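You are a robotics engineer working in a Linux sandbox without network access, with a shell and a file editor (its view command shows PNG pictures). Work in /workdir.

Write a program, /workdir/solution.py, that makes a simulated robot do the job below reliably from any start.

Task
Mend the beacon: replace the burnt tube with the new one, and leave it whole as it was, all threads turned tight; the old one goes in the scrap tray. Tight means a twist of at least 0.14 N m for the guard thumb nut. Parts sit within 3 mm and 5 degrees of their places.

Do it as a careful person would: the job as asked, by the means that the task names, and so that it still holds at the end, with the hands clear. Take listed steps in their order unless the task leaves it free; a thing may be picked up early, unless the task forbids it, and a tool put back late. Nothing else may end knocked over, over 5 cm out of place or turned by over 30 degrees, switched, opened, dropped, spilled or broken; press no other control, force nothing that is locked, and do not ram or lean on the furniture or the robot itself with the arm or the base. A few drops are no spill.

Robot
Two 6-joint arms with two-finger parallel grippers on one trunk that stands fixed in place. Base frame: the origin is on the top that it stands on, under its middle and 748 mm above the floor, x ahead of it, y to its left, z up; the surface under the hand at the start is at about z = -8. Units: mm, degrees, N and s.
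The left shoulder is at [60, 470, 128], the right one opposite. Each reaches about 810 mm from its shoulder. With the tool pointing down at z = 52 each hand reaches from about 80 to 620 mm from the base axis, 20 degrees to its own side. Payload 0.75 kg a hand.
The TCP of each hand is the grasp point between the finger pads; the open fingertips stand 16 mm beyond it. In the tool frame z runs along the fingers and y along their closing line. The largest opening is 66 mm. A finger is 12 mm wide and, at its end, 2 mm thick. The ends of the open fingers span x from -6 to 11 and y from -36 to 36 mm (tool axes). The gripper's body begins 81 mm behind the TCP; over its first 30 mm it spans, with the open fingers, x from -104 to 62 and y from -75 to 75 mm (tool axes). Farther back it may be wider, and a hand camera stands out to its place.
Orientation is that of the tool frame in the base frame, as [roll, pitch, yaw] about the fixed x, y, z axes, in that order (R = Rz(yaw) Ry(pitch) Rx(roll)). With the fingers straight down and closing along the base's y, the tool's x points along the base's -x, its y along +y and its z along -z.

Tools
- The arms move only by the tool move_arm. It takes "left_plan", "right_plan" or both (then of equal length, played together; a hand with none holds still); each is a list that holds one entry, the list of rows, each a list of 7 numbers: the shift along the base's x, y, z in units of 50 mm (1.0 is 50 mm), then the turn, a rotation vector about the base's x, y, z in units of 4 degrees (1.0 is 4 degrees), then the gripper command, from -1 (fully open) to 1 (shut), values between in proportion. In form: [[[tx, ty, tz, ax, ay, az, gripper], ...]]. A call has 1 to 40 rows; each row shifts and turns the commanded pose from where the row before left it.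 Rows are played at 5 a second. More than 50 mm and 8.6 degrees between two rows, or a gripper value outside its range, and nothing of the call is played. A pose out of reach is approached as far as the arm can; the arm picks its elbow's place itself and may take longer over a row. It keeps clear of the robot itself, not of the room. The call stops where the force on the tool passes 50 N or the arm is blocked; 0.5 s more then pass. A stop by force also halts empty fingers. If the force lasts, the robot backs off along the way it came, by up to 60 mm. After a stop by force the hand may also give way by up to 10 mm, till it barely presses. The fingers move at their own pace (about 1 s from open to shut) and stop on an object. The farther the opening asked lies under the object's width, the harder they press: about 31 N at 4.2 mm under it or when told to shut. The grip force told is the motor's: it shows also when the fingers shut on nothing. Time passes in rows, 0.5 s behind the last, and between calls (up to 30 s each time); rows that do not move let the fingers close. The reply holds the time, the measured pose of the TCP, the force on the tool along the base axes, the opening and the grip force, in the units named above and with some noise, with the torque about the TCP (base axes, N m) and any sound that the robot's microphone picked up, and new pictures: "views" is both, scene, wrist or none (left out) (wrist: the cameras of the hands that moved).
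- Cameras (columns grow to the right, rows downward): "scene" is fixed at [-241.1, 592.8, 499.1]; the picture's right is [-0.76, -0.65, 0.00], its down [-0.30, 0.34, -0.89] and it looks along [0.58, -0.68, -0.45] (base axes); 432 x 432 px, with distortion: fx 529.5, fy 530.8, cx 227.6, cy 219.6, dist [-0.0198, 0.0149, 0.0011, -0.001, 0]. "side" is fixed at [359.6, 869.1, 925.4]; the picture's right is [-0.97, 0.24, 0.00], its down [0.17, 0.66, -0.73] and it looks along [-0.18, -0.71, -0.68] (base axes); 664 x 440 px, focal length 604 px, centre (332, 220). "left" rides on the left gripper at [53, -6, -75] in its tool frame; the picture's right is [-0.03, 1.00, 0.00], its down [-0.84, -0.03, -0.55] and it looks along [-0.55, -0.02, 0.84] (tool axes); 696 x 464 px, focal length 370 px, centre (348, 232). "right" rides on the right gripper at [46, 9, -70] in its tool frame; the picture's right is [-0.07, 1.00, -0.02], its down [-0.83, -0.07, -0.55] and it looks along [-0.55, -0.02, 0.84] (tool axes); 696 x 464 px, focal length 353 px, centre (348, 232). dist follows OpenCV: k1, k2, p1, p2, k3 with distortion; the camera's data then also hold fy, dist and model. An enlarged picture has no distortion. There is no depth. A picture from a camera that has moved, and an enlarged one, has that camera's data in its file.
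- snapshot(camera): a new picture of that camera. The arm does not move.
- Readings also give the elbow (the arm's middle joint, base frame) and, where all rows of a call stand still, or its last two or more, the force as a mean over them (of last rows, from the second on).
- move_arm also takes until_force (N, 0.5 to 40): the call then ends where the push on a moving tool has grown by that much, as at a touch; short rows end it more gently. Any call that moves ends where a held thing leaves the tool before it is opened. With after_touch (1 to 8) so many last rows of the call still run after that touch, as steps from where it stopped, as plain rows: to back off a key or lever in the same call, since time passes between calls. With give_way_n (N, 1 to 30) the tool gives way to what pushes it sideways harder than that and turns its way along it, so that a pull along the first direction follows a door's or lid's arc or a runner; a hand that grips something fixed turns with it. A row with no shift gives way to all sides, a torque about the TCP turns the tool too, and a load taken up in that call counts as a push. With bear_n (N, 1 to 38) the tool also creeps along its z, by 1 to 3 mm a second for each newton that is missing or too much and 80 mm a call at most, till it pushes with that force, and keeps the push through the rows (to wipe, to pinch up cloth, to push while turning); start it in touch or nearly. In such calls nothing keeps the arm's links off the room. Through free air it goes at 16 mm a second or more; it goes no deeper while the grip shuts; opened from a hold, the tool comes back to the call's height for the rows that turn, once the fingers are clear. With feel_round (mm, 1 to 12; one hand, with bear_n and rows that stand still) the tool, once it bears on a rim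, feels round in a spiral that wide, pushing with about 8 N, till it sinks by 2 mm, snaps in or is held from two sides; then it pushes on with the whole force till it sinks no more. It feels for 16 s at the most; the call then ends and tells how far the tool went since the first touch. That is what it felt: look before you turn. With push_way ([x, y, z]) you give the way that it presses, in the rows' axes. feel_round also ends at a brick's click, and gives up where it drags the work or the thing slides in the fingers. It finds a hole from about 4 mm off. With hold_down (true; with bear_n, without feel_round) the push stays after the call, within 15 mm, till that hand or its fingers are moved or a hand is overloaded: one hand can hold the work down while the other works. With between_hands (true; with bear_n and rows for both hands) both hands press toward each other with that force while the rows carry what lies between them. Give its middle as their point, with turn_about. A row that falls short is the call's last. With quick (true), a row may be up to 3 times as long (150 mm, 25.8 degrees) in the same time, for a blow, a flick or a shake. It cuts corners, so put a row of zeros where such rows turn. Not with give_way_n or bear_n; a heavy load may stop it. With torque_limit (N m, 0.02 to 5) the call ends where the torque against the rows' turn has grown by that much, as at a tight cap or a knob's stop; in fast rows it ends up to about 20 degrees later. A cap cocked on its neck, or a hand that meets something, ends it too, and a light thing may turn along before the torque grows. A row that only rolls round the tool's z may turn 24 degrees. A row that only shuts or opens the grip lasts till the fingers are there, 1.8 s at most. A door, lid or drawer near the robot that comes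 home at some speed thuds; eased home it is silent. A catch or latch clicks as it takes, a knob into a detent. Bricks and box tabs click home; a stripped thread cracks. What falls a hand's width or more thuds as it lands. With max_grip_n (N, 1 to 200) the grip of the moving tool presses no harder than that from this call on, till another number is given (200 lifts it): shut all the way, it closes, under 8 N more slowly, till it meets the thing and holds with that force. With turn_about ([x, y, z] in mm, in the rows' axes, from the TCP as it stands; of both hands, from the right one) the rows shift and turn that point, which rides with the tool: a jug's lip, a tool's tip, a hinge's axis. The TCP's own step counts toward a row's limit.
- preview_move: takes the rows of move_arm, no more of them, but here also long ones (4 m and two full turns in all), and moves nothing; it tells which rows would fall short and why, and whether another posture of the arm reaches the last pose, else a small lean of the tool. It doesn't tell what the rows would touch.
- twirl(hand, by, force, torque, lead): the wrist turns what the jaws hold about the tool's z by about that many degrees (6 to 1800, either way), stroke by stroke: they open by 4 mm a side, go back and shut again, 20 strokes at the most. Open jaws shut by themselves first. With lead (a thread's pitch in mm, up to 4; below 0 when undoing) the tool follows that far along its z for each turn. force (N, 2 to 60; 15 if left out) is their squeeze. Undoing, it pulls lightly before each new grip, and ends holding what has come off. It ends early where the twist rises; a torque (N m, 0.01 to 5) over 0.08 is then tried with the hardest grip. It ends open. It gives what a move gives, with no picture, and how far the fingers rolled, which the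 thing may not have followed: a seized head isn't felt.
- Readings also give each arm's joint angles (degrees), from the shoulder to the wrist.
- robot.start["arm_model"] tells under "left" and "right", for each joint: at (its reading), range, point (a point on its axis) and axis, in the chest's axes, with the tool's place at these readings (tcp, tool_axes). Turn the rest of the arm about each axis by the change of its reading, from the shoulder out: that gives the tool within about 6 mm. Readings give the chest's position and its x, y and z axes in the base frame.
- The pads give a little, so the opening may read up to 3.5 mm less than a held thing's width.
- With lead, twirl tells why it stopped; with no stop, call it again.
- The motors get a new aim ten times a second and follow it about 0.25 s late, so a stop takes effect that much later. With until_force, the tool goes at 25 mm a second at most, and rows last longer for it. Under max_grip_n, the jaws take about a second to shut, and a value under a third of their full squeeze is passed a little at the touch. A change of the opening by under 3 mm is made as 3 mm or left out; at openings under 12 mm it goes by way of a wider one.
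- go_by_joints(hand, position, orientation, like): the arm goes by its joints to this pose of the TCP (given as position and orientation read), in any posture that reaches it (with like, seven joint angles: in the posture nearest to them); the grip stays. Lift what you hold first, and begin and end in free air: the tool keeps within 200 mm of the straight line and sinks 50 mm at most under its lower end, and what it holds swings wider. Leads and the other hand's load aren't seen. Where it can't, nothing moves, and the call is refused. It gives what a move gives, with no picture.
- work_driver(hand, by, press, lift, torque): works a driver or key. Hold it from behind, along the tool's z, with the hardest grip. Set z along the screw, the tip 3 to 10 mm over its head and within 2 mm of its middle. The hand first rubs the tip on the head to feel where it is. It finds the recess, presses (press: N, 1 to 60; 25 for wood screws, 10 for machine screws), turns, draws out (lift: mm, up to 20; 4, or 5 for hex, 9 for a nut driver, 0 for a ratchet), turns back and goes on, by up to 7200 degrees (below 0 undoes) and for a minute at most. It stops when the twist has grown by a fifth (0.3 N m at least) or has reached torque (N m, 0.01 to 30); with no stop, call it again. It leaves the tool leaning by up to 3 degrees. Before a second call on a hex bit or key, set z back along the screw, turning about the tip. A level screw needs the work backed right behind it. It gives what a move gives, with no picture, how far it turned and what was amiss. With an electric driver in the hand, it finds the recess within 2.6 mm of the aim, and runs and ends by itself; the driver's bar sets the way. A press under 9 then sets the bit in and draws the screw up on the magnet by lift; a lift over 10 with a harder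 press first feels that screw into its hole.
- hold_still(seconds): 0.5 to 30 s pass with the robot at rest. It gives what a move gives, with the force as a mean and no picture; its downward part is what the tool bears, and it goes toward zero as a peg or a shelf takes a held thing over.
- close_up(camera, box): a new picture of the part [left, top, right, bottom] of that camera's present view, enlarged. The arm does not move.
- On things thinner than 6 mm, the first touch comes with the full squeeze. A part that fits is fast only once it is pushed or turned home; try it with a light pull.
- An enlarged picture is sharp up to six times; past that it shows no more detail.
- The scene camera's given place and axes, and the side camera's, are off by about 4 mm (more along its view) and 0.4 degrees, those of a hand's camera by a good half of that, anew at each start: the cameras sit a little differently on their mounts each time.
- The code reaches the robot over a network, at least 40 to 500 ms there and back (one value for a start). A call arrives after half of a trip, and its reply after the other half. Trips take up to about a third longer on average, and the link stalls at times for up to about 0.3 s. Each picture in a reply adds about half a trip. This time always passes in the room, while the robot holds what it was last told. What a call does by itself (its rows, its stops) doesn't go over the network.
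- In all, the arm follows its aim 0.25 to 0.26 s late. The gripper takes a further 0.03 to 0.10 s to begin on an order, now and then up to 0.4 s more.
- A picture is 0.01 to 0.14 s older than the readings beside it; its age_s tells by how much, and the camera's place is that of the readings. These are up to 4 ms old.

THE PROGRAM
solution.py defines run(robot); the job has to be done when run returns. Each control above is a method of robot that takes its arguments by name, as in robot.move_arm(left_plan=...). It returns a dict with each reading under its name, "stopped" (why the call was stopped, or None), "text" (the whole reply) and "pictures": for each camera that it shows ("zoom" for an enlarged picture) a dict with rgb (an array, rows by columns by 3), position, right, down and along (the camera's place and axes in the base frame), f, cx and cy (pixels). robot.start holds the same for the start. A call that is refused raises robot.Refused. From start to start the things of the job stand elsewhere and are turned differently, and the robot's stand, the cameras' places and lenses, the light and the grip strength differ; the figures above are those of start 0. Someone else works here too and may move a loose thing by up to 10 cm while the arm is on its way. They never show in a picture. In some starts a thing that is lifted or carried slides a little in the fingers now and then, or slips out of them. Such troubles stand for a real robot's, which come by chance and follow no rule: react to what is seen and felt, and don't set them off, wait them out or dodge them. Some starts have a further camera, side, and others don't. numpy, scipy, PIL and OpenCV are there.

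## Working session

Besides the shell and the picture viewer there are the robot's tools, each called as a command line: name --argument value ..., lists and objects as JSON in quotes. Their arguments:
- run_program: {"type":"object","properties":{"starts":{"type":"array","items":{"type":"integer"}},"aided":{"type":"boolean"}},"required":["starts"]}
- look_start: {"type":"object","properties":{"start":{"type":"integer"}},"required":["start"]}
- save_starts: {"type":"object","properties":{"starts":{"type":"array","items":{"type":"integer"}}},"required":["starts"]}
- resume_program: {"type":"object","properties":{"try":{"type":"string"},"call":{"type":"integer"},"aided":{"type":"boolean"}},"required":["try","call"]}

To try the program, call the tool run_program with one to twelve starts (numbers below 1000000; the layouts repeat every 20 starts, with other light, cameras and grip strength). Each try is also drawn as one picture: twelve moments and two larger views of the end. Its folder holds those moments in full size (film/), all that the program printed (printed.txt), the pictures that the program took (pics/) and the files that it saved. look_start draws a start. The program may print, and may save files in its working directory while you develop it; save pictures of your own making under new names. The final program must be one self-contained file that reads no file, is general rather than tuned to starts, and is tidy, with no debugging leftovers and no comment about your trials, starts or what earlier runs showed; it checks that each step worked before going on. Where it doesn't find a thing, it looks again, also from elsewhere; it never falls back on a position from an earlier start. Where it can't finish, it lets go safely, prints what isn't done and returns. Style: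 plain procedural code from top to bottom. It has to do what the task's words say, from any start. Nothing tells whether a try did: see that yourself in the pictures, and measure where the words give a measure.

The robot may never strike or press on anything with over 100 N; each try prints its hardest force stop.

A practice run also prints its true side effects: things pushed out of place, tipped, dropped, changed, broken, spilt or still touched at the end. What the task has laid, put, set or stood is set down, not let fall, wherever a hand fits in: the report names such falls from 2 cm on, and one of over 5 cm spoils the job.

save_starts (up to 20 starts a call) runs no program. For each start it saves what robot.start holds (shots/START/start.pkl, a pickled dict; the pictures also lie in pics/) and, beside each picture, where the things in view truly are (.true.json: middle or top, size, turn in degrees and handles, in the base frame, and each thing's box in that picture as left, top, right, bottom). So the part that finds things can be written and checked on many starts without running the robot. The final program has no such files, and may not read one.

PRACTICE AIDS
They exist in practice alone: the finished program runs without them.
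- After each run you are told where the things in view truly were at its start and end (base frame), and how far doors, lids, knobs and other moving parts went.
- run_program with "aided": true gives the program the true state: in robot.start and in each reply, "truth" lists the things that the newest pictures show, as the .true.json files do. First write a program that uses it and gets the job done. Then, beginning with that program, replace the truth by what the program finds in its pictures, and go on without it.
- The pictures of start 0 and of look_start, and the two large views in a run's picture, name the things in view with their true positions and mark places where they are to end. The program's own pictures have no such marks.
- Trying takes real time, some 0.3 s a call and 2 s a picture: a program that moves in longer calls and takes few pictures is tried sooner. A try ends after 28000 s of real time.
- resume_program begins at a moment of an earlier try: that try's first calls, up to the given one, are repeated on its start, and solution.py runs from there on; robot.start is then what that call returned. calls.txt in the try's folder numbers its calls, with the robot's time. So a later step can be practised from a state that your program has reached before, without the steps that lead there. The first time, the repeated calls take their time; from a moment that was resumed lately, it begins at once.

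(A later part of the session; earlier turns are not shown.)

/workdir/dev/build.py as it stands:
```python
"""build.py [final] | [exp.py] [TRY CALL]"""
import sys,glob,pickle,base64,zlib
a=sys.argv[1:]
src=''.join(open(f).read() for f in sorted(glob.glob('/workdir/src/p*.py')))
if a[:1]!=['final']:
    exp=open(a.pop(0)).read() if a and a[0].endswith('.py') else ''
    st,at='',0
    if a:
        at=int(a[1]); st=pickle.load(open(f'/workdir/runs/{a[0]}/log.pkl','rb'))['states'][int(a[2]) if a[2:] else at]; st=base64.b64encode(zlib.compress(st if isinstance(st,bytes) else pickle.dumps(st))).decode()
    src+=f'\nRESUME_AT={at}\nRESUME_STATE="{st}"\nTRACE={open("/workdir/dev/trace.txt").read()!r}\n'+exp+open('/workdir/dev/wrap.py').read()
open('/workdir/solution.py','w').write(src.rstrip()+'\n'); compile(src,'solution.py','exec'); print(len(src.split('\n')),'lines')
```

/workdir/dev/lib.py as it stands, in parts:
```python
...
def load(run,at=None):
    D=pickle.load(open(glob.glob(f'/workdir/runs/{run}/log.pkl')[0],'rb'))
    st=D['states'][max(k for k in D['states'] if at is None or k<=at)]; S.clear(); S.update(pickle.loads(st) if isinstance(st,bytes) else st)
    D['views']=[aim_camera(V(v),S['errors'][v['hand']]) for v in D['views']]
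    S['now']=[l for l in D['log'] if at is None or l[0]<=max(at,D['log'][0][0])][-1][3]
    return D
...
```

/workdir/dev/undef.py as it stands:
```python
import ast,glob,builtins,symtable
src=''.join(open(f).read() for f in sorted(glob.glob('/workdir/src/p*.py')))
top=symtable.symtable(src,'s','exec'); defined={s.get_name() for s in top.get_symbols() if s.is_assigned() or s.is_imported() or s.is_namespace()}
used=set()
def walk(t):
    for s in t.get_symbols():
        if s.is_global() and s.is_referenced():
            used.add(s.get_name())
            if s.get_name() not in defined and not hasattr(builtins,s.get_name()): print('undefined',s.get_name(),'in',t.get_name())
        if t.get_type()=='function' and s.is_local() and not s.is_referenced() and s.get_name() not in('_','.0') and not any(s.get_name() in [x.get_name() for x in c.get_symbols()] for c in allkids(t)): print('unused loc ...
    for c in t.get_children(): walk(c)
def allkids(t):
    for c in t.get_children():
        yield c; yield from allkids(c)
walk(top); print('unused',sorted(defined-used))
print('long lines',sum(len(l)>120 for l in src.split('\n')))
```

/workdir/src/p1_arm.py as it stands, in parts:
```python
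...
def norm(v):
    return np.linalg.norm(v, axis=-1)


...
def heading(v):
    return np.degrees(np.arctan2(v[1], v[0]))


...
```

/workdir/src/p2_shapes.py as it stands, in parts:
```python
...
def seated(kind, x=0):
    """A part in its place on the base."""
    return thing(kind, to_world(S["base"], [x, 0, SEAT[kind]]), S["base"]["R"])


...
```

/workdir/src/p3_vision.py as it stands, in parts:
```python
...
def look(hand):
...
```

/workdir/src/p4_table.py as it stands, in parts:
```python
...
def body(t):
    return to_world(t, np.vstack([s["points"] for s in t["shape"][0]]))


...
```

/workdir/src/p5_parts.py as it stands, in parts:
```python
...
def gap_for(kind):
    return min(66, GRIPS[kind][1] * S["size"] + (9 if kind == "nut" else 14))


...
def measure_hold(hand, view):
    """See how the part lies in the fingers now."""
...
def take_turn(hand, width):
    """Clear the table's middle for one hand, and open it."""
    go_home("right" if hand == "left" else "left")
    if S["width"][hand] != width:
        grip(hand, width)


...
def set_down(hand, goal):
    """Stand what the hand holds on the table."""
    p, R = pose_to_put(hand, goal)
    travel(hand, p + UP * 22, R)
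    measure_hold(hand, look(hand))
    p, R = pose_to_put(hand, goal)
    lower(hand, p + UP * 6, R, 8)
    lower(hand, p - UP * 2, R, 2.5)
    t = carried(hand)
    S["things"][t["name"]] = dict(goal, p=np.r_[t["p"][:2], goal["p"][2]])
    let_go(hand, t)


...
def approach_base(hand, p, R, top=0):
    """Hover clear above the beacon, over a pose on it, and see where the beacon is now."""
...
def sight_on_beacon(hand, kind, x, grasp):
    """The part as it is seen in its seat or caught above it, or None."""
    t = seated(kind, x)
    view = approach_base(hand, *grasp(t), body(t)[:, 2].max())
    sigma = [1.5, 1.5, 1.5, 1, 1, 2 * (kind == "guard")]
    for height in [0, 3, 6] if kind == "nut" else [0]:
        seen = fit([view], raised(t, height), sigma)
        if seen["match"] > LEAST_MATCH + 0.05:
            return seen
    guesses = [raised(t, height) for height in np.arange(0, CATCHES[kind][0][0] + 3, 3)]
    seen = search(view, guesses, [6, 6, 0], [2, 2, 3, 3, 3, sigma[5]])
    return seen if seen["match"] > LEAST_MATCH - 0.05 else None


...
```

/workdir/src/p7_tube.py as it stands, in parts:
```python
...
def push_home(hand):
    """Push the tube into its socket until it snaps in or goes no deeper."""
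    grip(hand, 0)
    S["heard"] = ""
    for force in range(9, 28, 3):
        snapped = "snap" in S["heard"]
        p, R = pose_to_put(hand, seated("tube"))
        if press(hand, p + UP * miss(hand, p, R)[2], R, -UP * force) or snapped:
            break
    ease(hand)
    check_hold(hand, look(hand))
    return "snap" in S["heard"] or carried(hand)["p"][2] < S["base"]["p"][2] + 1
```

```bash
cd /workdir; python - <<'EOF'
import sys; sys.path.insert(0,'dev'); from ed import *
sub("    check_hold(hand, look(hand))\n","    measure_hold(hand, look(hand))\n")
sub('''    t = seated(kind, x)
    view = approach_base(hand, *grasp(t), body(t)[:, 2].max())
    sigma =''','''    take_turn(hand, gap_for(kind))
    view = approach_base(hand, *grasp(seated(kind, x)), body(seated(kind, x))[:, 2].max())
    t = seated(kind, x)
    sigma =''')
EOF
sed -i 's/^        if t.get_type()==.function.*$//' dev/undef.py; python dev/undef.py; python dev/build.py
```

```text
unused ['run']
long lines 4
1939 lines
```

run_program --starts '[0,1,2,3,4,5]' --aided true

```text
start 0: the program ran to its end; ended at 1610 s after 851 calls; force stops 0; side effects: none; picture: runs/030_start0/film.png
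truly, at the start (base frame, mm): 
truly, at the end (base frame, mm): 
Stopped: the new tube could not be stood up. Not done: put on the new tube; put on the ring; put on the lens; put on the dome; put on the guard; turn the first nut tight; turn the second nut tight
real 1355.5725240707397 cpu 53.887848944

start 1: the program ran to its end; ended at 390 s after 197 calls; force stops 0; side effects: none; picture: runs/030_start1/film.png
truly, at the start (base frame, mm): beacon base middle [228.0, -30.0, 27.0], turned -59.0 degrees; new tube middle [269.0, 99.0, 14.0], turned -37.0 degrees; amber dome middle [228.0, -30.0, 69.0], turned -59.0 degrees; wire guard middle [228.0, -30.0, 82.0], turned -59.0 degrees; guard thumb nut middle [199.0, 20.0, 46.0], turned -59.0 degrees; guard thumb nut middle [258.0, -80.0, 46.0], turned -59.0 degrees; scrap top [277.0, -273.0, 3.0], turned -95.0 degrees; leaflet middle [478.0, 108.0, 141.0], turned -92.0 degrees; alarm clock middle [495.0, -515.0, 72.0], turned -116.0 degrees; scrap tray middle [277.0, -273.0, 16.0], turned -95.0 degrees; spare tube holder middle [266.0, 338.0, 9.0], turned -55.0 degrees
truly, at the end (base frame, mm): beacon base middle [190.0, -106.0, 27.0], turned 34.0 degrees; new tube middle [78.0, -110.0, 29.0], turned -49.0 degrees; amber dome middle [190.0, -108.0, 69.0], turned 41.0 degrees; wire guard middle [190.0, -107.0, 82.0], turned 33.0 degrees; guard thumb nut middle [142.0, -138.0, 46.0], turned 33.0 degrees; guard thumb nut middle [238.0, -74.0, 52.0], turned -134.0 degrees; scrap top [277.0, -273.0, 3.0], turned -95.0 degrees; scrap tray middle [277.0, -273.0, 16.0], turned -95.0 degrees; spare tube holder middle [266.0, 338.0, 9.0], turned -55.0 degrees; fuse bin middle [444.0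, 512.0, 64.0], turned -108.0 degrees; alarm clock middle [495.0, -515.0, 72.0], turned -116.0 degrees; leaflet middle [478.0, 108.0, 141.0], turned -92.0 degrees
Stopped: the beacon's base was not found. Not done: take off the first nut; take off the second nut; take off the guard; take off the dome; take off the lens; take off the ring; put the burnt tube in the tray; put on the new tube; put on the ring; put on the lens; put on the dome; put on the guard; turn the first nut tight; turn the second nut tight
real 391.97693610191345 cpu 47.083389582

start 2: the program ran to its end; ended at 530 s after 250 calls; force stops 0; side effects: none; picture: runs/030_start2/film.png
truly, at the start (base frame, mm): beacon base middle [157.0, 206.0, 25.0], turned -96.0 degrees; new tube middle [436.0, 444.0, 13.0], turned -146.0 degrees; amber dome middle [157.0, 206.0, 67.0], turned -96.0 degrees; wire guard middle [157.0, 206.0, 80.0], turned -96.0 degrees; guard thumb nut middle [163.0, 263.0, 46.0], turned 36.0 degrees; guard thumb nut middle [152.0, 148.0, 46.0], turned 144.0 degrees; scrap top [406.0, -192.0, 2.0], turned -71.0 degrees; spare tube holder middle [334.0, 418.0, 7.0], turned -121.0 degrees; alarm clock middle [652.0, -440.0, 75.0], turned -127.0 degrees; scrap tray middle [406.0, -192.0, 17.0], turned -71.0 degrees; fuse bin middle [490.0, 631.0, 65.0], turned -90.0 degrees; leaflet middle [521.0, 130.0, 134.0], turned -86.0 degrees
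truly, at the end (base frame, mm): beacon base middle [95.0, 183.0, 25.0], turned -29.0 degrees; new tube middle [281.0, 146.0, 28.0], turned 5.0 degrees; amber dome middle [96.0, 184.0, 67.0], turned -26.0 degrees; wire guard middle [95.0, 183.0, 80.0], turned -30.0 degrees; guard thumb nut middle [45.0, 211.0, 46.0], turned 103.0 degrees; guard thumb nut middle [146.0, 155.0, 50.0], turned 126.0 degrees; scrap top [406.0, -192.0, 2.0], turned -71.0 degrees; spare tube holder middle [334.0, 418.0, 7.0], turned -121.0 degrees; scrap tray middle [406.0, -192.0, 17.0], turned -71.0 degrees; leaflet middle [521.0, 130.0, 134.0], turned -86.0 degrees; fuse bin middle [490.0, 631.0, 65.0], turned -90.0 degrees
Stopped: the beacon's base was not found. Not done: take off the first nut; take off the second nut; take off the guard; take off the dome; take off the lens; take off the ring; put the burnt tube in the tray; put on the new tube; put on the ring; put on the lens; put on the dome; put on the guard; turn the first nut tight; turn the second nut tight
real 562.796587228775 cpu 63.887630784

start 3: the program ran to its end; ended at 2657 s after 973 calls; force stops 0; side effects: none; picture: runs/030_start3/film.png
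truly, at the start (base frame, mm): beacon base middle [241.0, 7.0, 22.0], turned -76.0 degrees; new tube middle [166.0, 282.0, 9.0], turned -135.0 degrees; amber dome middle [241.0, 7.0, 66.0], turned -76.0 degrees; wire guard middle [241.0, 7.0, 79.0], turned -76.0 degrees; guard thumb nut middle [226.0, 65.0, 44.0], turned 96.0 degrees; guard thumb nut middle [255.0, -51.0, 44.0], turned -10.0 degrees; scrap top [284.0, -259.0, -2.0], turned -95.0 degrees; leaflet middle [469.0, 81.0, 121.0], turned -99.0 degrees; scrap tray middle [284.0, -259.0, 13.0], turned -95.0 degrees; spare tube holder middle [304.0, 351.0, 33.0], turned -93.0 degrees
truly, at the end (base frame, mm): beacon base middle [225.0, 1.0, 22.0], turned -67.0 degrees; new tube middle [79.0, 110.0, 25.0], turned 32.0 degrees; amber dome middle [224.0, 2.0, 66.0], turned -66.0 degrees; wire guard middle [225.0, 2.0, 79.0], turned -67.0 degrees; guard thumb nut middle [202.0, 56.0, 44.0], turned 105.0 degrees; guard thumb nut middle [248.0, -54.0, 47.0], turned -171.0 degrees; scrap top [284.0, -259.0, -2.0], turned -95.0 degrees; spare tube holder middle [304.0, 351.0, 33.0], turned -93.0 degrees; scrap tray middle [284.0, -259.0, 13.0], turned -95.0 degrees; alarm clock middle [431.0, -556.0, 73.0], turned -159.0 degrees; fuse bin middle [537.0, 514.0, 54.0], turned -95.0 degrees; leaflet middle [469.0, 81.0, 121.0], turned -99.0 degrees
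Stopped: the first nut did not come off. Not done: take off the first nut; take off the second nut; take off the guard; take off the dome; take off the lens; take off the ring; put the burnt tube in the tray; put on the new tube; put on the ring; put on the lens; put on the dome; put on the guard; turn the first nut tight; turn the second nut tight
real 2620.6412224769592 cpu 61.952227397

start 4: the program ran to its end; ended at 1139 s after 695 calls; force stops 4, the hardest at 169 N; side effects: none; picture: runs/030_start4/film.png
truly, at the start (base frame, mm): beacon base middle [151.0, 179.0, 25.0], turned -29.0 degrees; new tube middle [275.0, 251.0, 12.0], turned -80.0 degrees; amber dome middle [151.0, 179.0, 68.0], turned -29.0 degrees; wire guard middle [151.0, 179.0, 81.0], turned -29.0 degrees; guard thumb nut middle [100.0, 207.0, 46.0], turned -173.0 degrees; guard thumb nut middle [202.0, 150.0, 46.0], turned 95.0 degrees; scrap top [354.0, -195.0, 1.0], turned -94.0 degrees; alarm clock middle [662.0, -427.0, 71.0], turned -59.0 degrees; spare tube holder middle [247.0, 396.0, 7.0], turned -123.0 degrees; fuse bin middle [355.0, 619.0, 58.0], turned -77.0 degrees; scrap tray middle [354.0, -195.0, 15.0], turned -94.0 degrees; leaflet middle [463.0, 181.0, 126.0], turned -75.0 degrees
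truly, at the end (base frame, mm): beacon base middle [393.0, 452.0, 25.0], turned -148.0 degrees; new tube middle [393.0, 453.0, 51.0], turned -148.0 degrees; reflector ring middle [201.0, 266.0, 4.0], turned -32.0 degrees; clear inner lens middle [307.0, 192.0, 26.0], turned -31.0 degrees; amber dome middle [202.0, -5.0, 34.0], turned -31.0 degrees; wire guard middle [293.0, 26.0, 43.0], turned -31.0 degrees; guard thumb nut middle [125.0, 71.0, 4.0], turned 68.0 degrees; guard thumb nut middle [259.0, 224.0, 4.0], turned -126.0 degrees; burnt tube middle [358.0, -194.0, 28.0], turned 125.0 degrees; scrap top [354.0, -196.0, 1.0], turned -94.0 degrees; spare tube holder middle [247.0, 396.0, 7.0], turned -123.0 degrees; leaflet middle [439.0, 161.0, 126.0], turned -73.0 degrees; scrap tray middle [354.0, -196.0, 15.0], turned -94.0 degrees; fuse bin middle [355.0, 619.0, 58.0], turned -77.0 degrees
Stopped: the new tube was not found. Not done: put on the new tube; put on the ring; put on the lens; put on the dome; put on the guard; turn the first nut tight; turn the second nut tight
real 1386.5418031215668 cpu 531.385249575

start 5: the program ran to its end; ended at 2624 s after 1679 calls; force stops 0; side effects: none; picture: runs/030_start5/film.png
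truly, at the start (base frame, mm): beacon base middle [249.0, 62.0, 20.0], turned -127.0 degrees; new tube middle [408.0, 134.0, 8.0], turned -33.0 degrees; amber dome middle [249.0, 62.0, 64.0], turned -127.0 degrees; wire guard middle [249.0, 61.0, 77.0], turned -127.0 degrees; guard thumb nut middle [286.0, 109.0, 42.0], turned 128.0 degrees; guard thumb nut middle [213.0, 15.0, 42.0], turned 9.0 degrees; scrap top [362.0, -290.0, -4.0], turned -95.0 degrees; spare tube holder middle [392.0, 253.0, 2.0], turned -88.0 degrees; scrap tray middle [362.0, -290.0, 10.0], turned -95.0 degrees; leaflet middle [577.0, 49.0, 117.0], turned -87.0 degrees
truly, at the end (base frame, mm): beacon base middle [310.0, 51.0, 20.0], turned -153.0 degrees; new tube middle [310.0, 51.0, 46.0], turned -153.0 degrees; amber dome middle [309.0, 53.0, 64.0], turned -149.0 degrees; wire guard middle [311.0, 51.0, 77.0], turned -152.0 degrees; guard thumb nut middle [363.0, 78.0, 41.0], turned 89.0 degrees; guard thumb nut middle [257.0, 24.0, 41.0], turned -122.0 degrees; burnt tube middle [366.0, -295.0, 24.0], turned -34.0 degrees; scrap top [362.0, -290.0, -4.0], turned -95.0 degrees; scrap tray middle [362.0, -290.0, 10.0], turned -95.0 degrees; spare tube holder middle [392.0, 253.0, 2.0], turned -88.0 degrees; fuse bin middle [573.0, 527.0, 60.0], turned -80.0 degrees
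real 2313.8301396369934 cpu 70.747178398
```

```bash
cd /workdir; for s in 1 2; do echo == $s; cut -c1-220 runs/030_start$s/say.txt; done; echo == 3; cut -c1-200 runs/030_start3/say.txt | head -60
```

```text
== 1
[0 0s] MARK look_round()
[52 86s]   plan_pull() -> {..}
[52 86s]   look_round() -> None
[52 86s] MARK stand_tube()
[54 104s]   find(left new tube) -> <tube [249.3  99.2  16.8] yaw -175.5 tilt 102.6 m 0.94>
[84 145s]   find(right new tube) -> <tube [100.5 -29.6  17. ] yaw 103.0 tilt 102.7 m 0.66>
[112 183s]   find(right new tube) -> <tube [  78.8 -110.2    8.9] yaw 120.4 tilt 0.1 m 0.80>
[112 183s]   stand_tube() -> <tube [  78.8 -110.2    8.9] yaw 120.4 tilt 0.1 m 0.80>
[112 183s]   choose_stance(60) -> right
[112 183s] MARK take_off(right first nut 60)
[115 187s]   sight_on_beacon(right nut 60) -> <nut [257.8 -78.2  38.4] yaw -58.8 tilt 0.1 m 0.85>
[131 206s]   wrench(right -1 0.60) -> False
[183 353s]   turn_off(right first nut <nut [257.8 -78.2  38.4] yaw -58.8 tilt 0.1 m 0.85>) -> False
[197 390s] MARK end
== 2
[0 0s] MARK look_round()
[52 97s]   plan_pull() -> {..}
[52 97s]   look_round() -> None
[52 97s] MARK stand_tube()
[54 107s]   find(left new tube) -> <tube [432.9 467.7  16.7] yaw 78.7 tilt 103.8 m 0.84>
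[82 142s]   find(left new tube) -> <tube [277.8 151.6  16.6] yaw 70.1 tilt 103.0 m 0.96>
[109 176s]   find(left new tube) -> <tube [279.3 150.    7.8] yaw -178.6 tilt 0.0 m 0.71>
[109 176s]   stand_tube() -> <tube [279.3 150.    7.8] yaw -178.6 tilt 0.0 m 0.71>
[109 176s]   choose_stance(60) -> left
[109 176s] MARK take_off(left first nut 60)
[112 180s]   sight_on_beacon(left nut 60) -> <nut [149.7 150.9  36.5] yaw -94.7 tilt 0.3 m 0.96>
[128 198s]   wrench(left -1 0.60) -> False
[203 423s]   !  stopped in row 27 (left hand): the torque grew by the amount asked; th [-0.08, 0.01]
[213 438s]   wrench(left -1 0.60) -> False
[218 442s]   turn_off(left first nut <nut [149.7 150.9  36.5] yaw -94.7 tilt 0.3 m 0.96>) -> False
[229 465s]   find_base(left) -> None
[239 495s]   find_base(left) -> None
[249 524s]   find_base(left) -> None
[250 530s] MARK end
== 3
[0 0s] MARK look_round()
[52 100s]   plan_pull() -> {..}
[52 100s]   look_round() -> None
[52 100s] MARK stand_tube()
[54 113s]   find(left new tube) -> <tube [168.6 300.1  15.8] yaw 87.1 tilt 102.6 m 0.98>
[83 149s]   find(left new tube) -> <tube [ 79.7 110.2   6.5] yaw -158.0 tilt 0.1 m 0.77>
[83 149s]   stand_tube() -> <tube [ 79.7 110.2   6.5] yaw -158.0 tilt 0.1 m 0.77>
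[83 149s]   choose_stance(60) -> right
[83 149s] MARK take_off(right first nut 60)
[87 158s]   sight_on_beacon(right nut 60) -> <nut [254.5 -51.3  38.6] yaw -76.5 tilt 0.1 m 0.88>
[101 177s]   wrench(right -1 0.60) -> False
[162 347s]   !  stopped in row 15 (right hand): the torque grew by the amount asked; t [0.03, 0.12]
[172 361s]   wrench(right -1 0.60) -> False
[185 394s]   !  stopped in row 33 (right hand): the torque grew by the amount asked; t [0.07, 0.1]
[195 409s]   wrench(right -1 0.60) -> False
[241 548s]   turn_off(right first nut <nut [254.5 -51.3  38.6] yaw -76.5 tilt 0.1 m 0.88>) -> False
[244 551s]   sight_on_beacon(right nut 60) -> <nut [250.5 -50.6  38.9] yaw -65.3 tilt 0.2 m 0.70>
[257 569s]   wrench(right -1 0.60) -> False
[384 964s]   turn_off(right first nut <nut [250.5 -50.6  38.9] yaw -65.3 tilt 0.2 m 0.70>) -> False
[387 967s]   sight_on_beacon(right nut 60) -> <nut [248.8 -51.6  39.6] yaw -66.3 tilt 0.1 m 0.77>
[403 988s]   wrench(right -1 0.60) -> False
[530 1387s]   turn_off(right first nut <nut [248.8 -51.6  39.6] yaw -66.3 tilt 0.1 m 0.77>) -> False
[533 1389s]   sight_on_beacon(right nut 60) -> <nut [247.9 -52.1  38.7] yaw -66.8 tilt 0.1 m 0.63>
[548 1409s]   wrench(right -1 0.60) -> False
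[677 1808s]   turn_off(right first nut <nut [247.9 -52.1  38.7] yaw -66.8 tilt 0.1 m 0.63>) -> False
[680 1810s]   sight_on_beacon(right nut 60) -> <nut [247.4 -53.1  39.7] yaw -67.3 tilt 0.1 m 0.70>
[694 1829s]   wrench(right -1 0.60) -> False
[821 2224s]   turn_off(right first nut <nut [247.4 -53.1  39.7] yaw -67.3 tilt 0.1 m 0.70>) -> False
[824 2227s]   sight_on_beacon(right nut 60) -> <nut [247.  -53.5  40.1] yaw -67.5 tilt 0.1 m 0.70>
[839 2247s]   wrench(right -1 0.60) -> False
[971 2652s]   turn_off(right first nut <nut [247.  -53.5  40.1] yaw -67.5 tilt 0.1 m 0.70>) -> False
[973 2657s] MARK end
```

View /workdir/runs/030_start5/film.png

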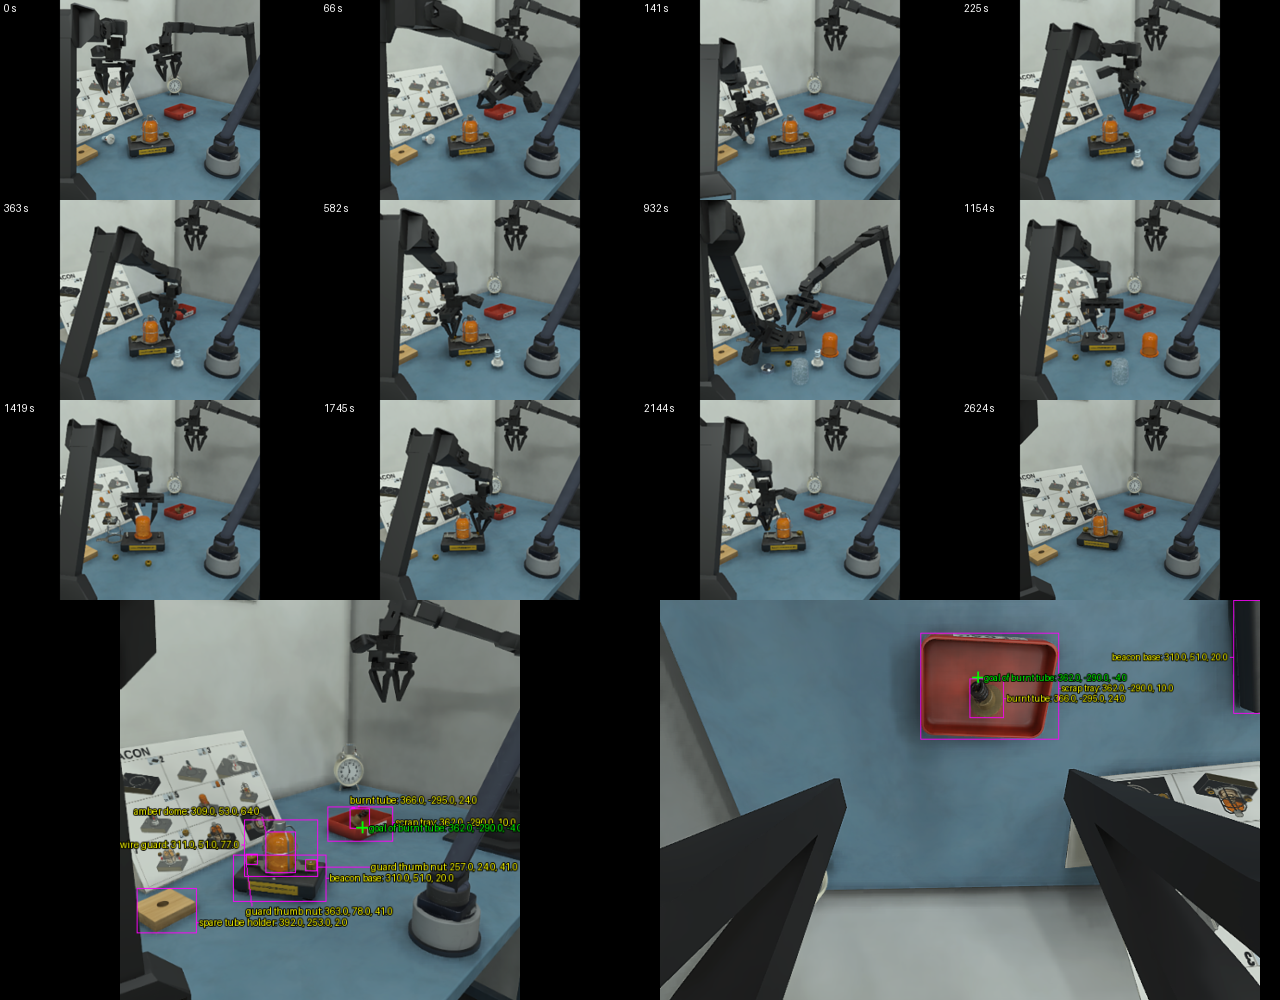

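```bash
cd /workdir; cat dev/nutT.py; cat > dev/bt.py <<'EOF'
"""bt.py RUN from to [min]: truth of base & nuts at each look, with nut fit"""
exec(open('/workdir/dev/lib.py').read())
a=sys.argv[1:]; D=load(a[0]); lo,hi=int(a[1]),int(a[2]); mn=float(a[3]) if a[3:] else -1
last=None
for v in D['views']:
    if not lo<=v['n']<=hi or not v.get('truth'): continue
    b=[t for t in v['truth'] if t['name']=='beacon base']
    if not b: continue
    cur=np.r_[b[0]['centre'][:2],b[0]['yaw']]
    d=cur-last if last is not None else cur*0
    fs=[f for f in D['fits'] if f['view']==v['id']]
    if abs(d).max()>mn or last is None:
        last=cur
        print(v['n'],v['hand'][0],cur,'d',d.round(1),'nuts',[(t['centre'],t['yaw']) for t in v['truth'] if 'nut' in t['name'] and fs and norm(np.array(t['centre'])-fs[0]['p'])<30],[(f['who'][-1],f['kind'],f['p'].round(1).tolist(),round(float(heading(f['R'][:,0]))),round(float(f['match']),2)) for f in fs[:2]])
EOF
python dev/bt.py 030_start1 112 197; python dev/bt.py 030_start2 112 230
```

```text
def nutT(x,h='left'):
    r=call('snapshot',camera=h); p=seated('nut',x)['p']
    t=min((t for t in r['truth'] if 'nut' in t['name']),key=lambda t:norm(np.array(t['centre'])-p)); b=_TRUTH['beacon base']
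    return t['centre'],t['yaw'],t.get('tilt'),b['centre'],b['yaw']
112 r [228. -30. -59.] d [ 0. -0. -0.] nuts [] [('see', 'tube', [78.8, -110.2, 8.9], 120, 0.8)]
115 r [228. -30. -59.] d [0. 0. 0.] nuts [] [('follow_base', 'base', [227.5, -28.2, 30.4], -59, 0.81), ('sight_on_beacon', 'nut', [257.8, -78.2, 38.4], -59, 0.85)]
118 r [228. -30. -59.] d [0. 0. 0.] nuts [([258.0, -80.0, 46.0], -59.0)] [('sight_nut', 'nut', [257.7, -77.4, 37.4], -59, 0.85), ('sight_nut', 'base', [257.6, -77.9, 30.9], -59, 0.83)]
123 r [228. -30. -59.] d [0. 0. 0.] nuts [([258.0, -80.0, 46.0], -59.0)] [('sight_nut', 'nut', [257.3, -77.4, 38.0], -59, 0.76), ('sight_nut', 'base', [257.1, -78.2, 31.1], -59, 0.62)]
132 r [228. -30. -60.] d [ 0.  0. -1.] nuts [([257.0, -81.0, 47.0], -19.0)] [('sight_nut', 'nut', [256.3, -78.4, 37.9], -59, 0.82), ('sight_nut', 'base', [256.8, -79.1, 31.4], -60, 0.64)]
138 r [227. -31. -61.] d [-1. -1. -1.] nuts [([255.0, -81.0, 47.0], -156.0)] [('sight_nut', 'nut', [255.2, -78.9, 38.1], -60, 0.73), ('sight_nut', 'base', [254.9, -80.0, 30.7], -60, 0.61)]
141 r [227. -31. -61.] d [0. 0. 0.] nuts [([255.0, -82.0, 48.0], 60.0)] [('sight_nut', 'nut', [255.1, -79.3, 39.0], -60, 0.7), ('sight_nut', 'base', [254.8, -80.2, 30.8], -60, 0.64)]
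145 r [226. -32. -61.] d [-1. -1.  0.] nuts [([255.0, -82.0, 48.0], -97.0)] [('sight_nut', 'nut', [255.2, -79.7, 39.4], -60, 0.74), ('sight_nut', 'base', [254.9, -80.7, 30.7], -61, 0.59)]
149 r [227. -32. -60.] d [1. 0. 1.] nuts [([255.0, -82.0, 49.0], 131.0)] [('sight_nut', 'nut', [255.8, -79.4, 40.0], -61, 0.74), ('sight_nut', 'base', [255.4, -80.4, 30.7], -60, 0.65)]
153 r [227. -32. -60.] d [0. 0. 0.] nuts [([255.0, -82.0, 49.0], -41.0)] [('sight_nut', 'nut', [255.4, -79.4, 40.2], -60, 0.77), ('sight_nut', 'base', [255.0, -80.4, 30.7], -60, 0.66)]
156 r [226. -32. -61.] d [-1.  0. -1.] nuts [([255.0, -82.0, 50.0], 175.0)] [('sight_nut', 'nut', [255.0, -79.9, 41.2], -60, 0.81), ('sight_nut', 'base', [254.6, -81.0, 31.0], -60, 0.68)]
162 r [226. -33. -61.] d [ 0. -1.  0.] nuts [([254.0, -84.0, 50.0], 42.0)] [('sight_nut', 'nut', [253.6, -81.5, 41.6], -60, 0.79), ('sight_nut', 'base', [253.2, -82.7, 30.9], -61, 0.61)]
166 r [225. -33. -62.] d [-1.  0. -1.] nuts [([253.0, -84.0, 51.0], -121.0)] [('sight_nut', 'nut', [253.1, -81.8, 41.9], -61, 0.78), ('sight_nut', 'base', [252.7, -82.9, 30.6], -61, 0.61)]
169 r [225. -34. -62.] d [ 0. -1.  0.] nuts [([252.0, -85.0, 52.0], 92.0)] [('sight_nut', 'nut', [252.6, -82.2, 42.2], -61, 0.78), ('sight_nut', 'base', [252.2, -83.4, 30.5], -62, 0.62)]
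173 r [225. -34. -62.] d [0. 0. 0.] nuts [([252.0, -85.0, 52.0], -54.0)] [('sight_nut', 'nut', [252.6, -82.0, 42.9], -62, 0.83), ('sight_nut', 'base', [252.2, -83.2, 30.6], -61, 0.68)]
179 r [ 190. -106.   34.] d [-35. -72.  96.] nuts [([238.0, -74.0, 52.0], -134.0)] [('sight_nut', 'nut', [247.4, -89.8, 42.8], -61, 0.22)]
186 r [ 190. -106.   34.] d [0. 0. 0.] nuts [] [('follow_base', 'base', [223.6, -29.7, 30.4], -61, 0.06), ('follow_base', 'base', [216.6, -16.7, 30.2], -62, 0.1)]
188 r [ 190. -106.   34.] d [0. 0. 0.] nuts [] [('follow_base', 'base', [222.6, -31.9, 30.4], -62, 0.08), ('follow_base', 'base', [190.2, -107.5, 30.4], -109, 0.41)]
190 r [ 190. -106.   34.] d [0. 0. 0.] nuts [] [('follow_base', 'base', [223.5, -31.8, 30.3], -59, 0.04), ('follow_base', 'base', [190.4, -106.3, 30.4], -84, 0.34)]
192 r [ 190. -106.   34.] d [0. 0. 0.] nuts [] [('follow_base', 'base', [223.4, -31.8, 30.3], -62, 0.06), ('follow_base', 'base', [190.1, -106.3, 30.4], -14, 0.32)]
194 r [ 190. -106.   34.] d [0. 0. 0.] nuts [] [('follow_base', 'base', [223.2, -26.8, 30.4], -60, 0.07), ('follow_base', 'base', [214.8, -126.1, 30.6], -112, 0.39)]
196 r [ 190. -106.   34.] d [0. 0. 0.] nuts [] [('follow_base', 'base', [222.7, -31.3, 30.3], -62, 0.05), ('follow_base', 'base', [261.2, -128.5, 30.3], -69, 0.3)]
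112 l [157. 206. -96.] d [ 0.  0. -0.] nuts [] [('follow_base', 'base', [154.4, 208.0, 29.5], -95, 0.83), ('sight_on_beacon', 'nut', [149.7, 150.9, 36.5], -95, 0.96)]
116 l [157. 206. -96.] d [0. 0. 0.] nuts [([152.0, 148.0, 46.0], 144.0)] [('sight_nut', 'nut', [149.8, 150.7, 36.6], -95, 0.82), ('sight_nut', 'base', [149.6, 151.1, 29.4], -95, 0.6)]
120 l [157. 206. -96.] d [0. 0. 0.] nuts [([152.0, 148.0, 46.0], 144.0)] [('sight_nut', 'nut', [149.8, 150.4, 36.3], -95, 0.82), ('sight_nut', 'base', [149.8, 150.4, 29.5], -86, 0.0)]
129 l [157. 206. -96.] d [0. 0. 0.] nuts [([151.0, 149.0, 46.0], -177.0)] [('sight_nut', 'nut', [149.8, 150.5, 36.7], -95, 0.71), ('sight_nut', 'base', [149.4, 151.0, 29.3], -95, 1.0)]
133 l [158. 205. -95.] d [ 1. -1.  1.] nuts [([152.0, 147.0, 46.0], 41.0)] [('sight_nut', 'nut', [149.9, 149.5, 37.0], -95, 0.87), ('sight_nut', 'base', [149.9, 149.5, 29.5], -104, 0.0)]
136 l [157. 204. -95.] d [-1. -1.  0.] nuts [([152.0, 147.0, 47.0], -126.0)] [('sight_nut', 'nut', [149.5, 148.5, 37.2], -95, 0.82), ('sight_nut', 'base', [149.5, 148.5, 29.5], -104, 0.0)]
140 l [157. 203. -95.] d [ 0. -1.  0.] nuts [([152.0, 145.0, 47.0], 83.0)] [('sight_nut', 'nut', [149.6, 147.3, 37.9], -95, 0.8), ('sight_nut', 'base', [149.6, 147.3, 29.5], -104, 0.0)]
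144 l [157. 202. -95.] d [ 0. -1.  0.] nuts [([151.0, 145.0, 48.0], -90.0)] [('sight_nut', 'nut', [148.9, 146.6, 38.3], -95, 0.76), ('sight_nut', 'base', [148.9, 146.6, 29.5], -104, 0.0)]
148 l [156. 201. -96.] d [-1. -1. -1.] nuts [([151.0, 144.0, 48.0], 130.0)] [('sight_nut', 'nut', [148.5, 145.6, 39.2], -95, 0.84), ('sight_nut', 'base', [148.5, 145.6, 29.5], -104, 0.0)]
152 l [156. 200. -96.] d [ 0. -1.  0.] nuts [([150.0, 143.0, 49.0], -11.0)] [('sight_nut', 'nut', [147.8, 144.6, 39.3], -95, 0.78), ('sight_nut', 'base', [147.8, 144.6, 29.5], -101, 0.0)]
157 l [156. 199. -95.] d [ 0. -1.  1.] nuts [([150.0, 142.0, 49.0], -150.0)] [('sight_nut', 'nut', [147.9, 143.9, 40.0], -95, 0.81), ('sight_nut', 'base', [147.9, 143.9, 29.5], -101, 0.0)]
162 l [155. 199. -95.] d [-1.  0.  0.] nuts [([150.0, 142.0, 50.0], 74.0)] [('sight_nut', 'nut', [147.3, 143.7, 40.6], -95, 0.79), ('sight_nut', 'base', [147.3, 143.7, 29.5], -104, 0.0)]
166 l [155. 199. -96.] d [ 0.  0. -1.] nuts [([148.0, 142.0, 50.0], -77.0)] [('sight_nut', 'nut', [146.2, 143.9, 40.8], -95, 0.83), ('sight_nut', 'base', [146.2, 143.9, 29.5], -98, 0.0)]
169 l [154. 199. -96.] d [-1.  0.  0.] nuts [([148.0, 142.0, 50.0], 92.0)] [('sight_nut', 'nut', [145.8, 143.5, 40.8], -95, 0.83), ('sight_nut', 'base', [146.0, 143.5, 29.6], -94, 0.12)]
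172 l [155. 199. -96.] d [1. 0. 0.] nuts [([149.0, 142.0, 50.0], -51.0)] [('sight_nut', 'nut', [146.5, 143.4, 41.1], -95, 0.79), ('sight_nut', 'base', [146.6, 143.4, 29.5], -94, 0.1)]
176 l [154. 199. -96.] d [-1.  0.  0.] nuts [([148.0, 142.0, 50.0], 169.0)] [('sight_nut', 'nut', [146.3, 143.6, 41.0], -95, 0.81), ('sight_nut', 'base', [146.6, 143.6, 29.6], -94, 0.17)]
181 l [153. 199. -97.] d [-1.  0. -1.] nuts [([147.0, 142.0, 50.0], -25.0)] [('sight_nut', 'nut', [144.3, 143.7, 40.9], -95, 0.82), ('sight_nut', 'base', [144.3, 143.7, 29.5], -104, 0.0)]
184 l [153. 199. -97.] d [0. 0. 0.] nuts [([146.0, 142.0, 50.0], 180.0)] [('sight_nut', 'nut', [143.6, 143.8, 41.1], -95, 0.81), ('sight_nut', 'base', [143.6, 143.8, 29.5], -101, 0.0)]
189 l [153. 199. -97.] d [0. 0. 0.] nuts [([146.0, 142.0, 50.0], 33.0)] [('sight_nut', 'nut', [143.5, 143.5, 40.7], -95, 0.8), ('sight_nut', 'base', [143.8, 143.5, 29.7], -94, 0.35)]
193 l [153. 199. -97.] d [0. 0. 0.] nuts [([146.0, 142.0, 50.0], -102.0)] [('sight_nut', 'nut', [143.5, 143.9, 40.7], -95, 0.81), ('sight_nut', 'base', [143.8, 143.8, 29.6], -95, 0.23)]
197 l [153. 199. -97.] d [0. 0. 0.] nuts [([146.0, 142.0, 50.0], 115.0)] [('sight_nut', 'nut', [143.1, 143.8, 40.7], -95, 0.84), ('sight_nut', 'base', [143.1, 143.8, 29.5], -98, 0.0)]
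201 l [153. 199. -97.] d [0. 0. 0.] nuts [([146.0, 142.0, 50.0], -32.0)] [('sight_nut', 'nut', [144.0, 143.6, 40.7], -95, 0.78), ('sight_nut', 'base', [144.3, 143.7, 29.5], -95, 0.23)]
205 l [103. 182. -43.] d [-50. -17.  54.] nuts [([145.0, 143.0, 50.0], 112.0)] [('sight_nut', 'nut', [144.0, 144.5, 40.7], -95, 0.73), ('sight_nut', 'base', [143.9, 144.7, 29.4], -92, 0.11)]
214 l [ 95. 183. -29.] d [-8.  1. 14.] nuts [([146.0, 155.0, 50.0], 126.0)] [('sight_nut', 'nut', [139.0, 151.8, 40.8], -95, 0.2)]
221 l [ 95. 183. -29.] d [0. 0. 0.] nuts [] [('follow_base', 'base', [148.7, 199.9, 29.7], -94, 0.12), ('follow_base', 'base', [153.8, 210.7, 29.7], -100, 0.16)]
223 l [ 95. 183. -29.] d [0. 0. 0.] nuts [] [('follow_base', 'base', [150.7, 198.6, 29.7], -97, 0.17), ('follow_base', 'base', [93.5, 185.0, 29.7], -58, 0.42)]
225 l [ 95. 183. -29.] d [0. 0. 0.] nuts [] [('follow_base', 'base', [147.3, 199.9, 29.7], -94, 0.12), ('follow_base', 'base', [93.1, 185.5, 29.8], -47, 0.39)]
227 l [ 95. 183. -29.] d [0. 0. 0.] nuts [] [('follow_base', 'base', [148.2, 202.9, 29.7], -93, 0.17), ('follow_base', 'base', [130.8, 99.2, 29.8], -102, 0.34)]
229 l [ 95. 183. -29.] d [0. 0. 0.] nuts [] [('follow_base', 'base', [150.7, 202.9, 29.8], -96, 0.09), ('follow_base', 'base', [93.3, 184.9, 29.6], -146, 0.45)]
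```

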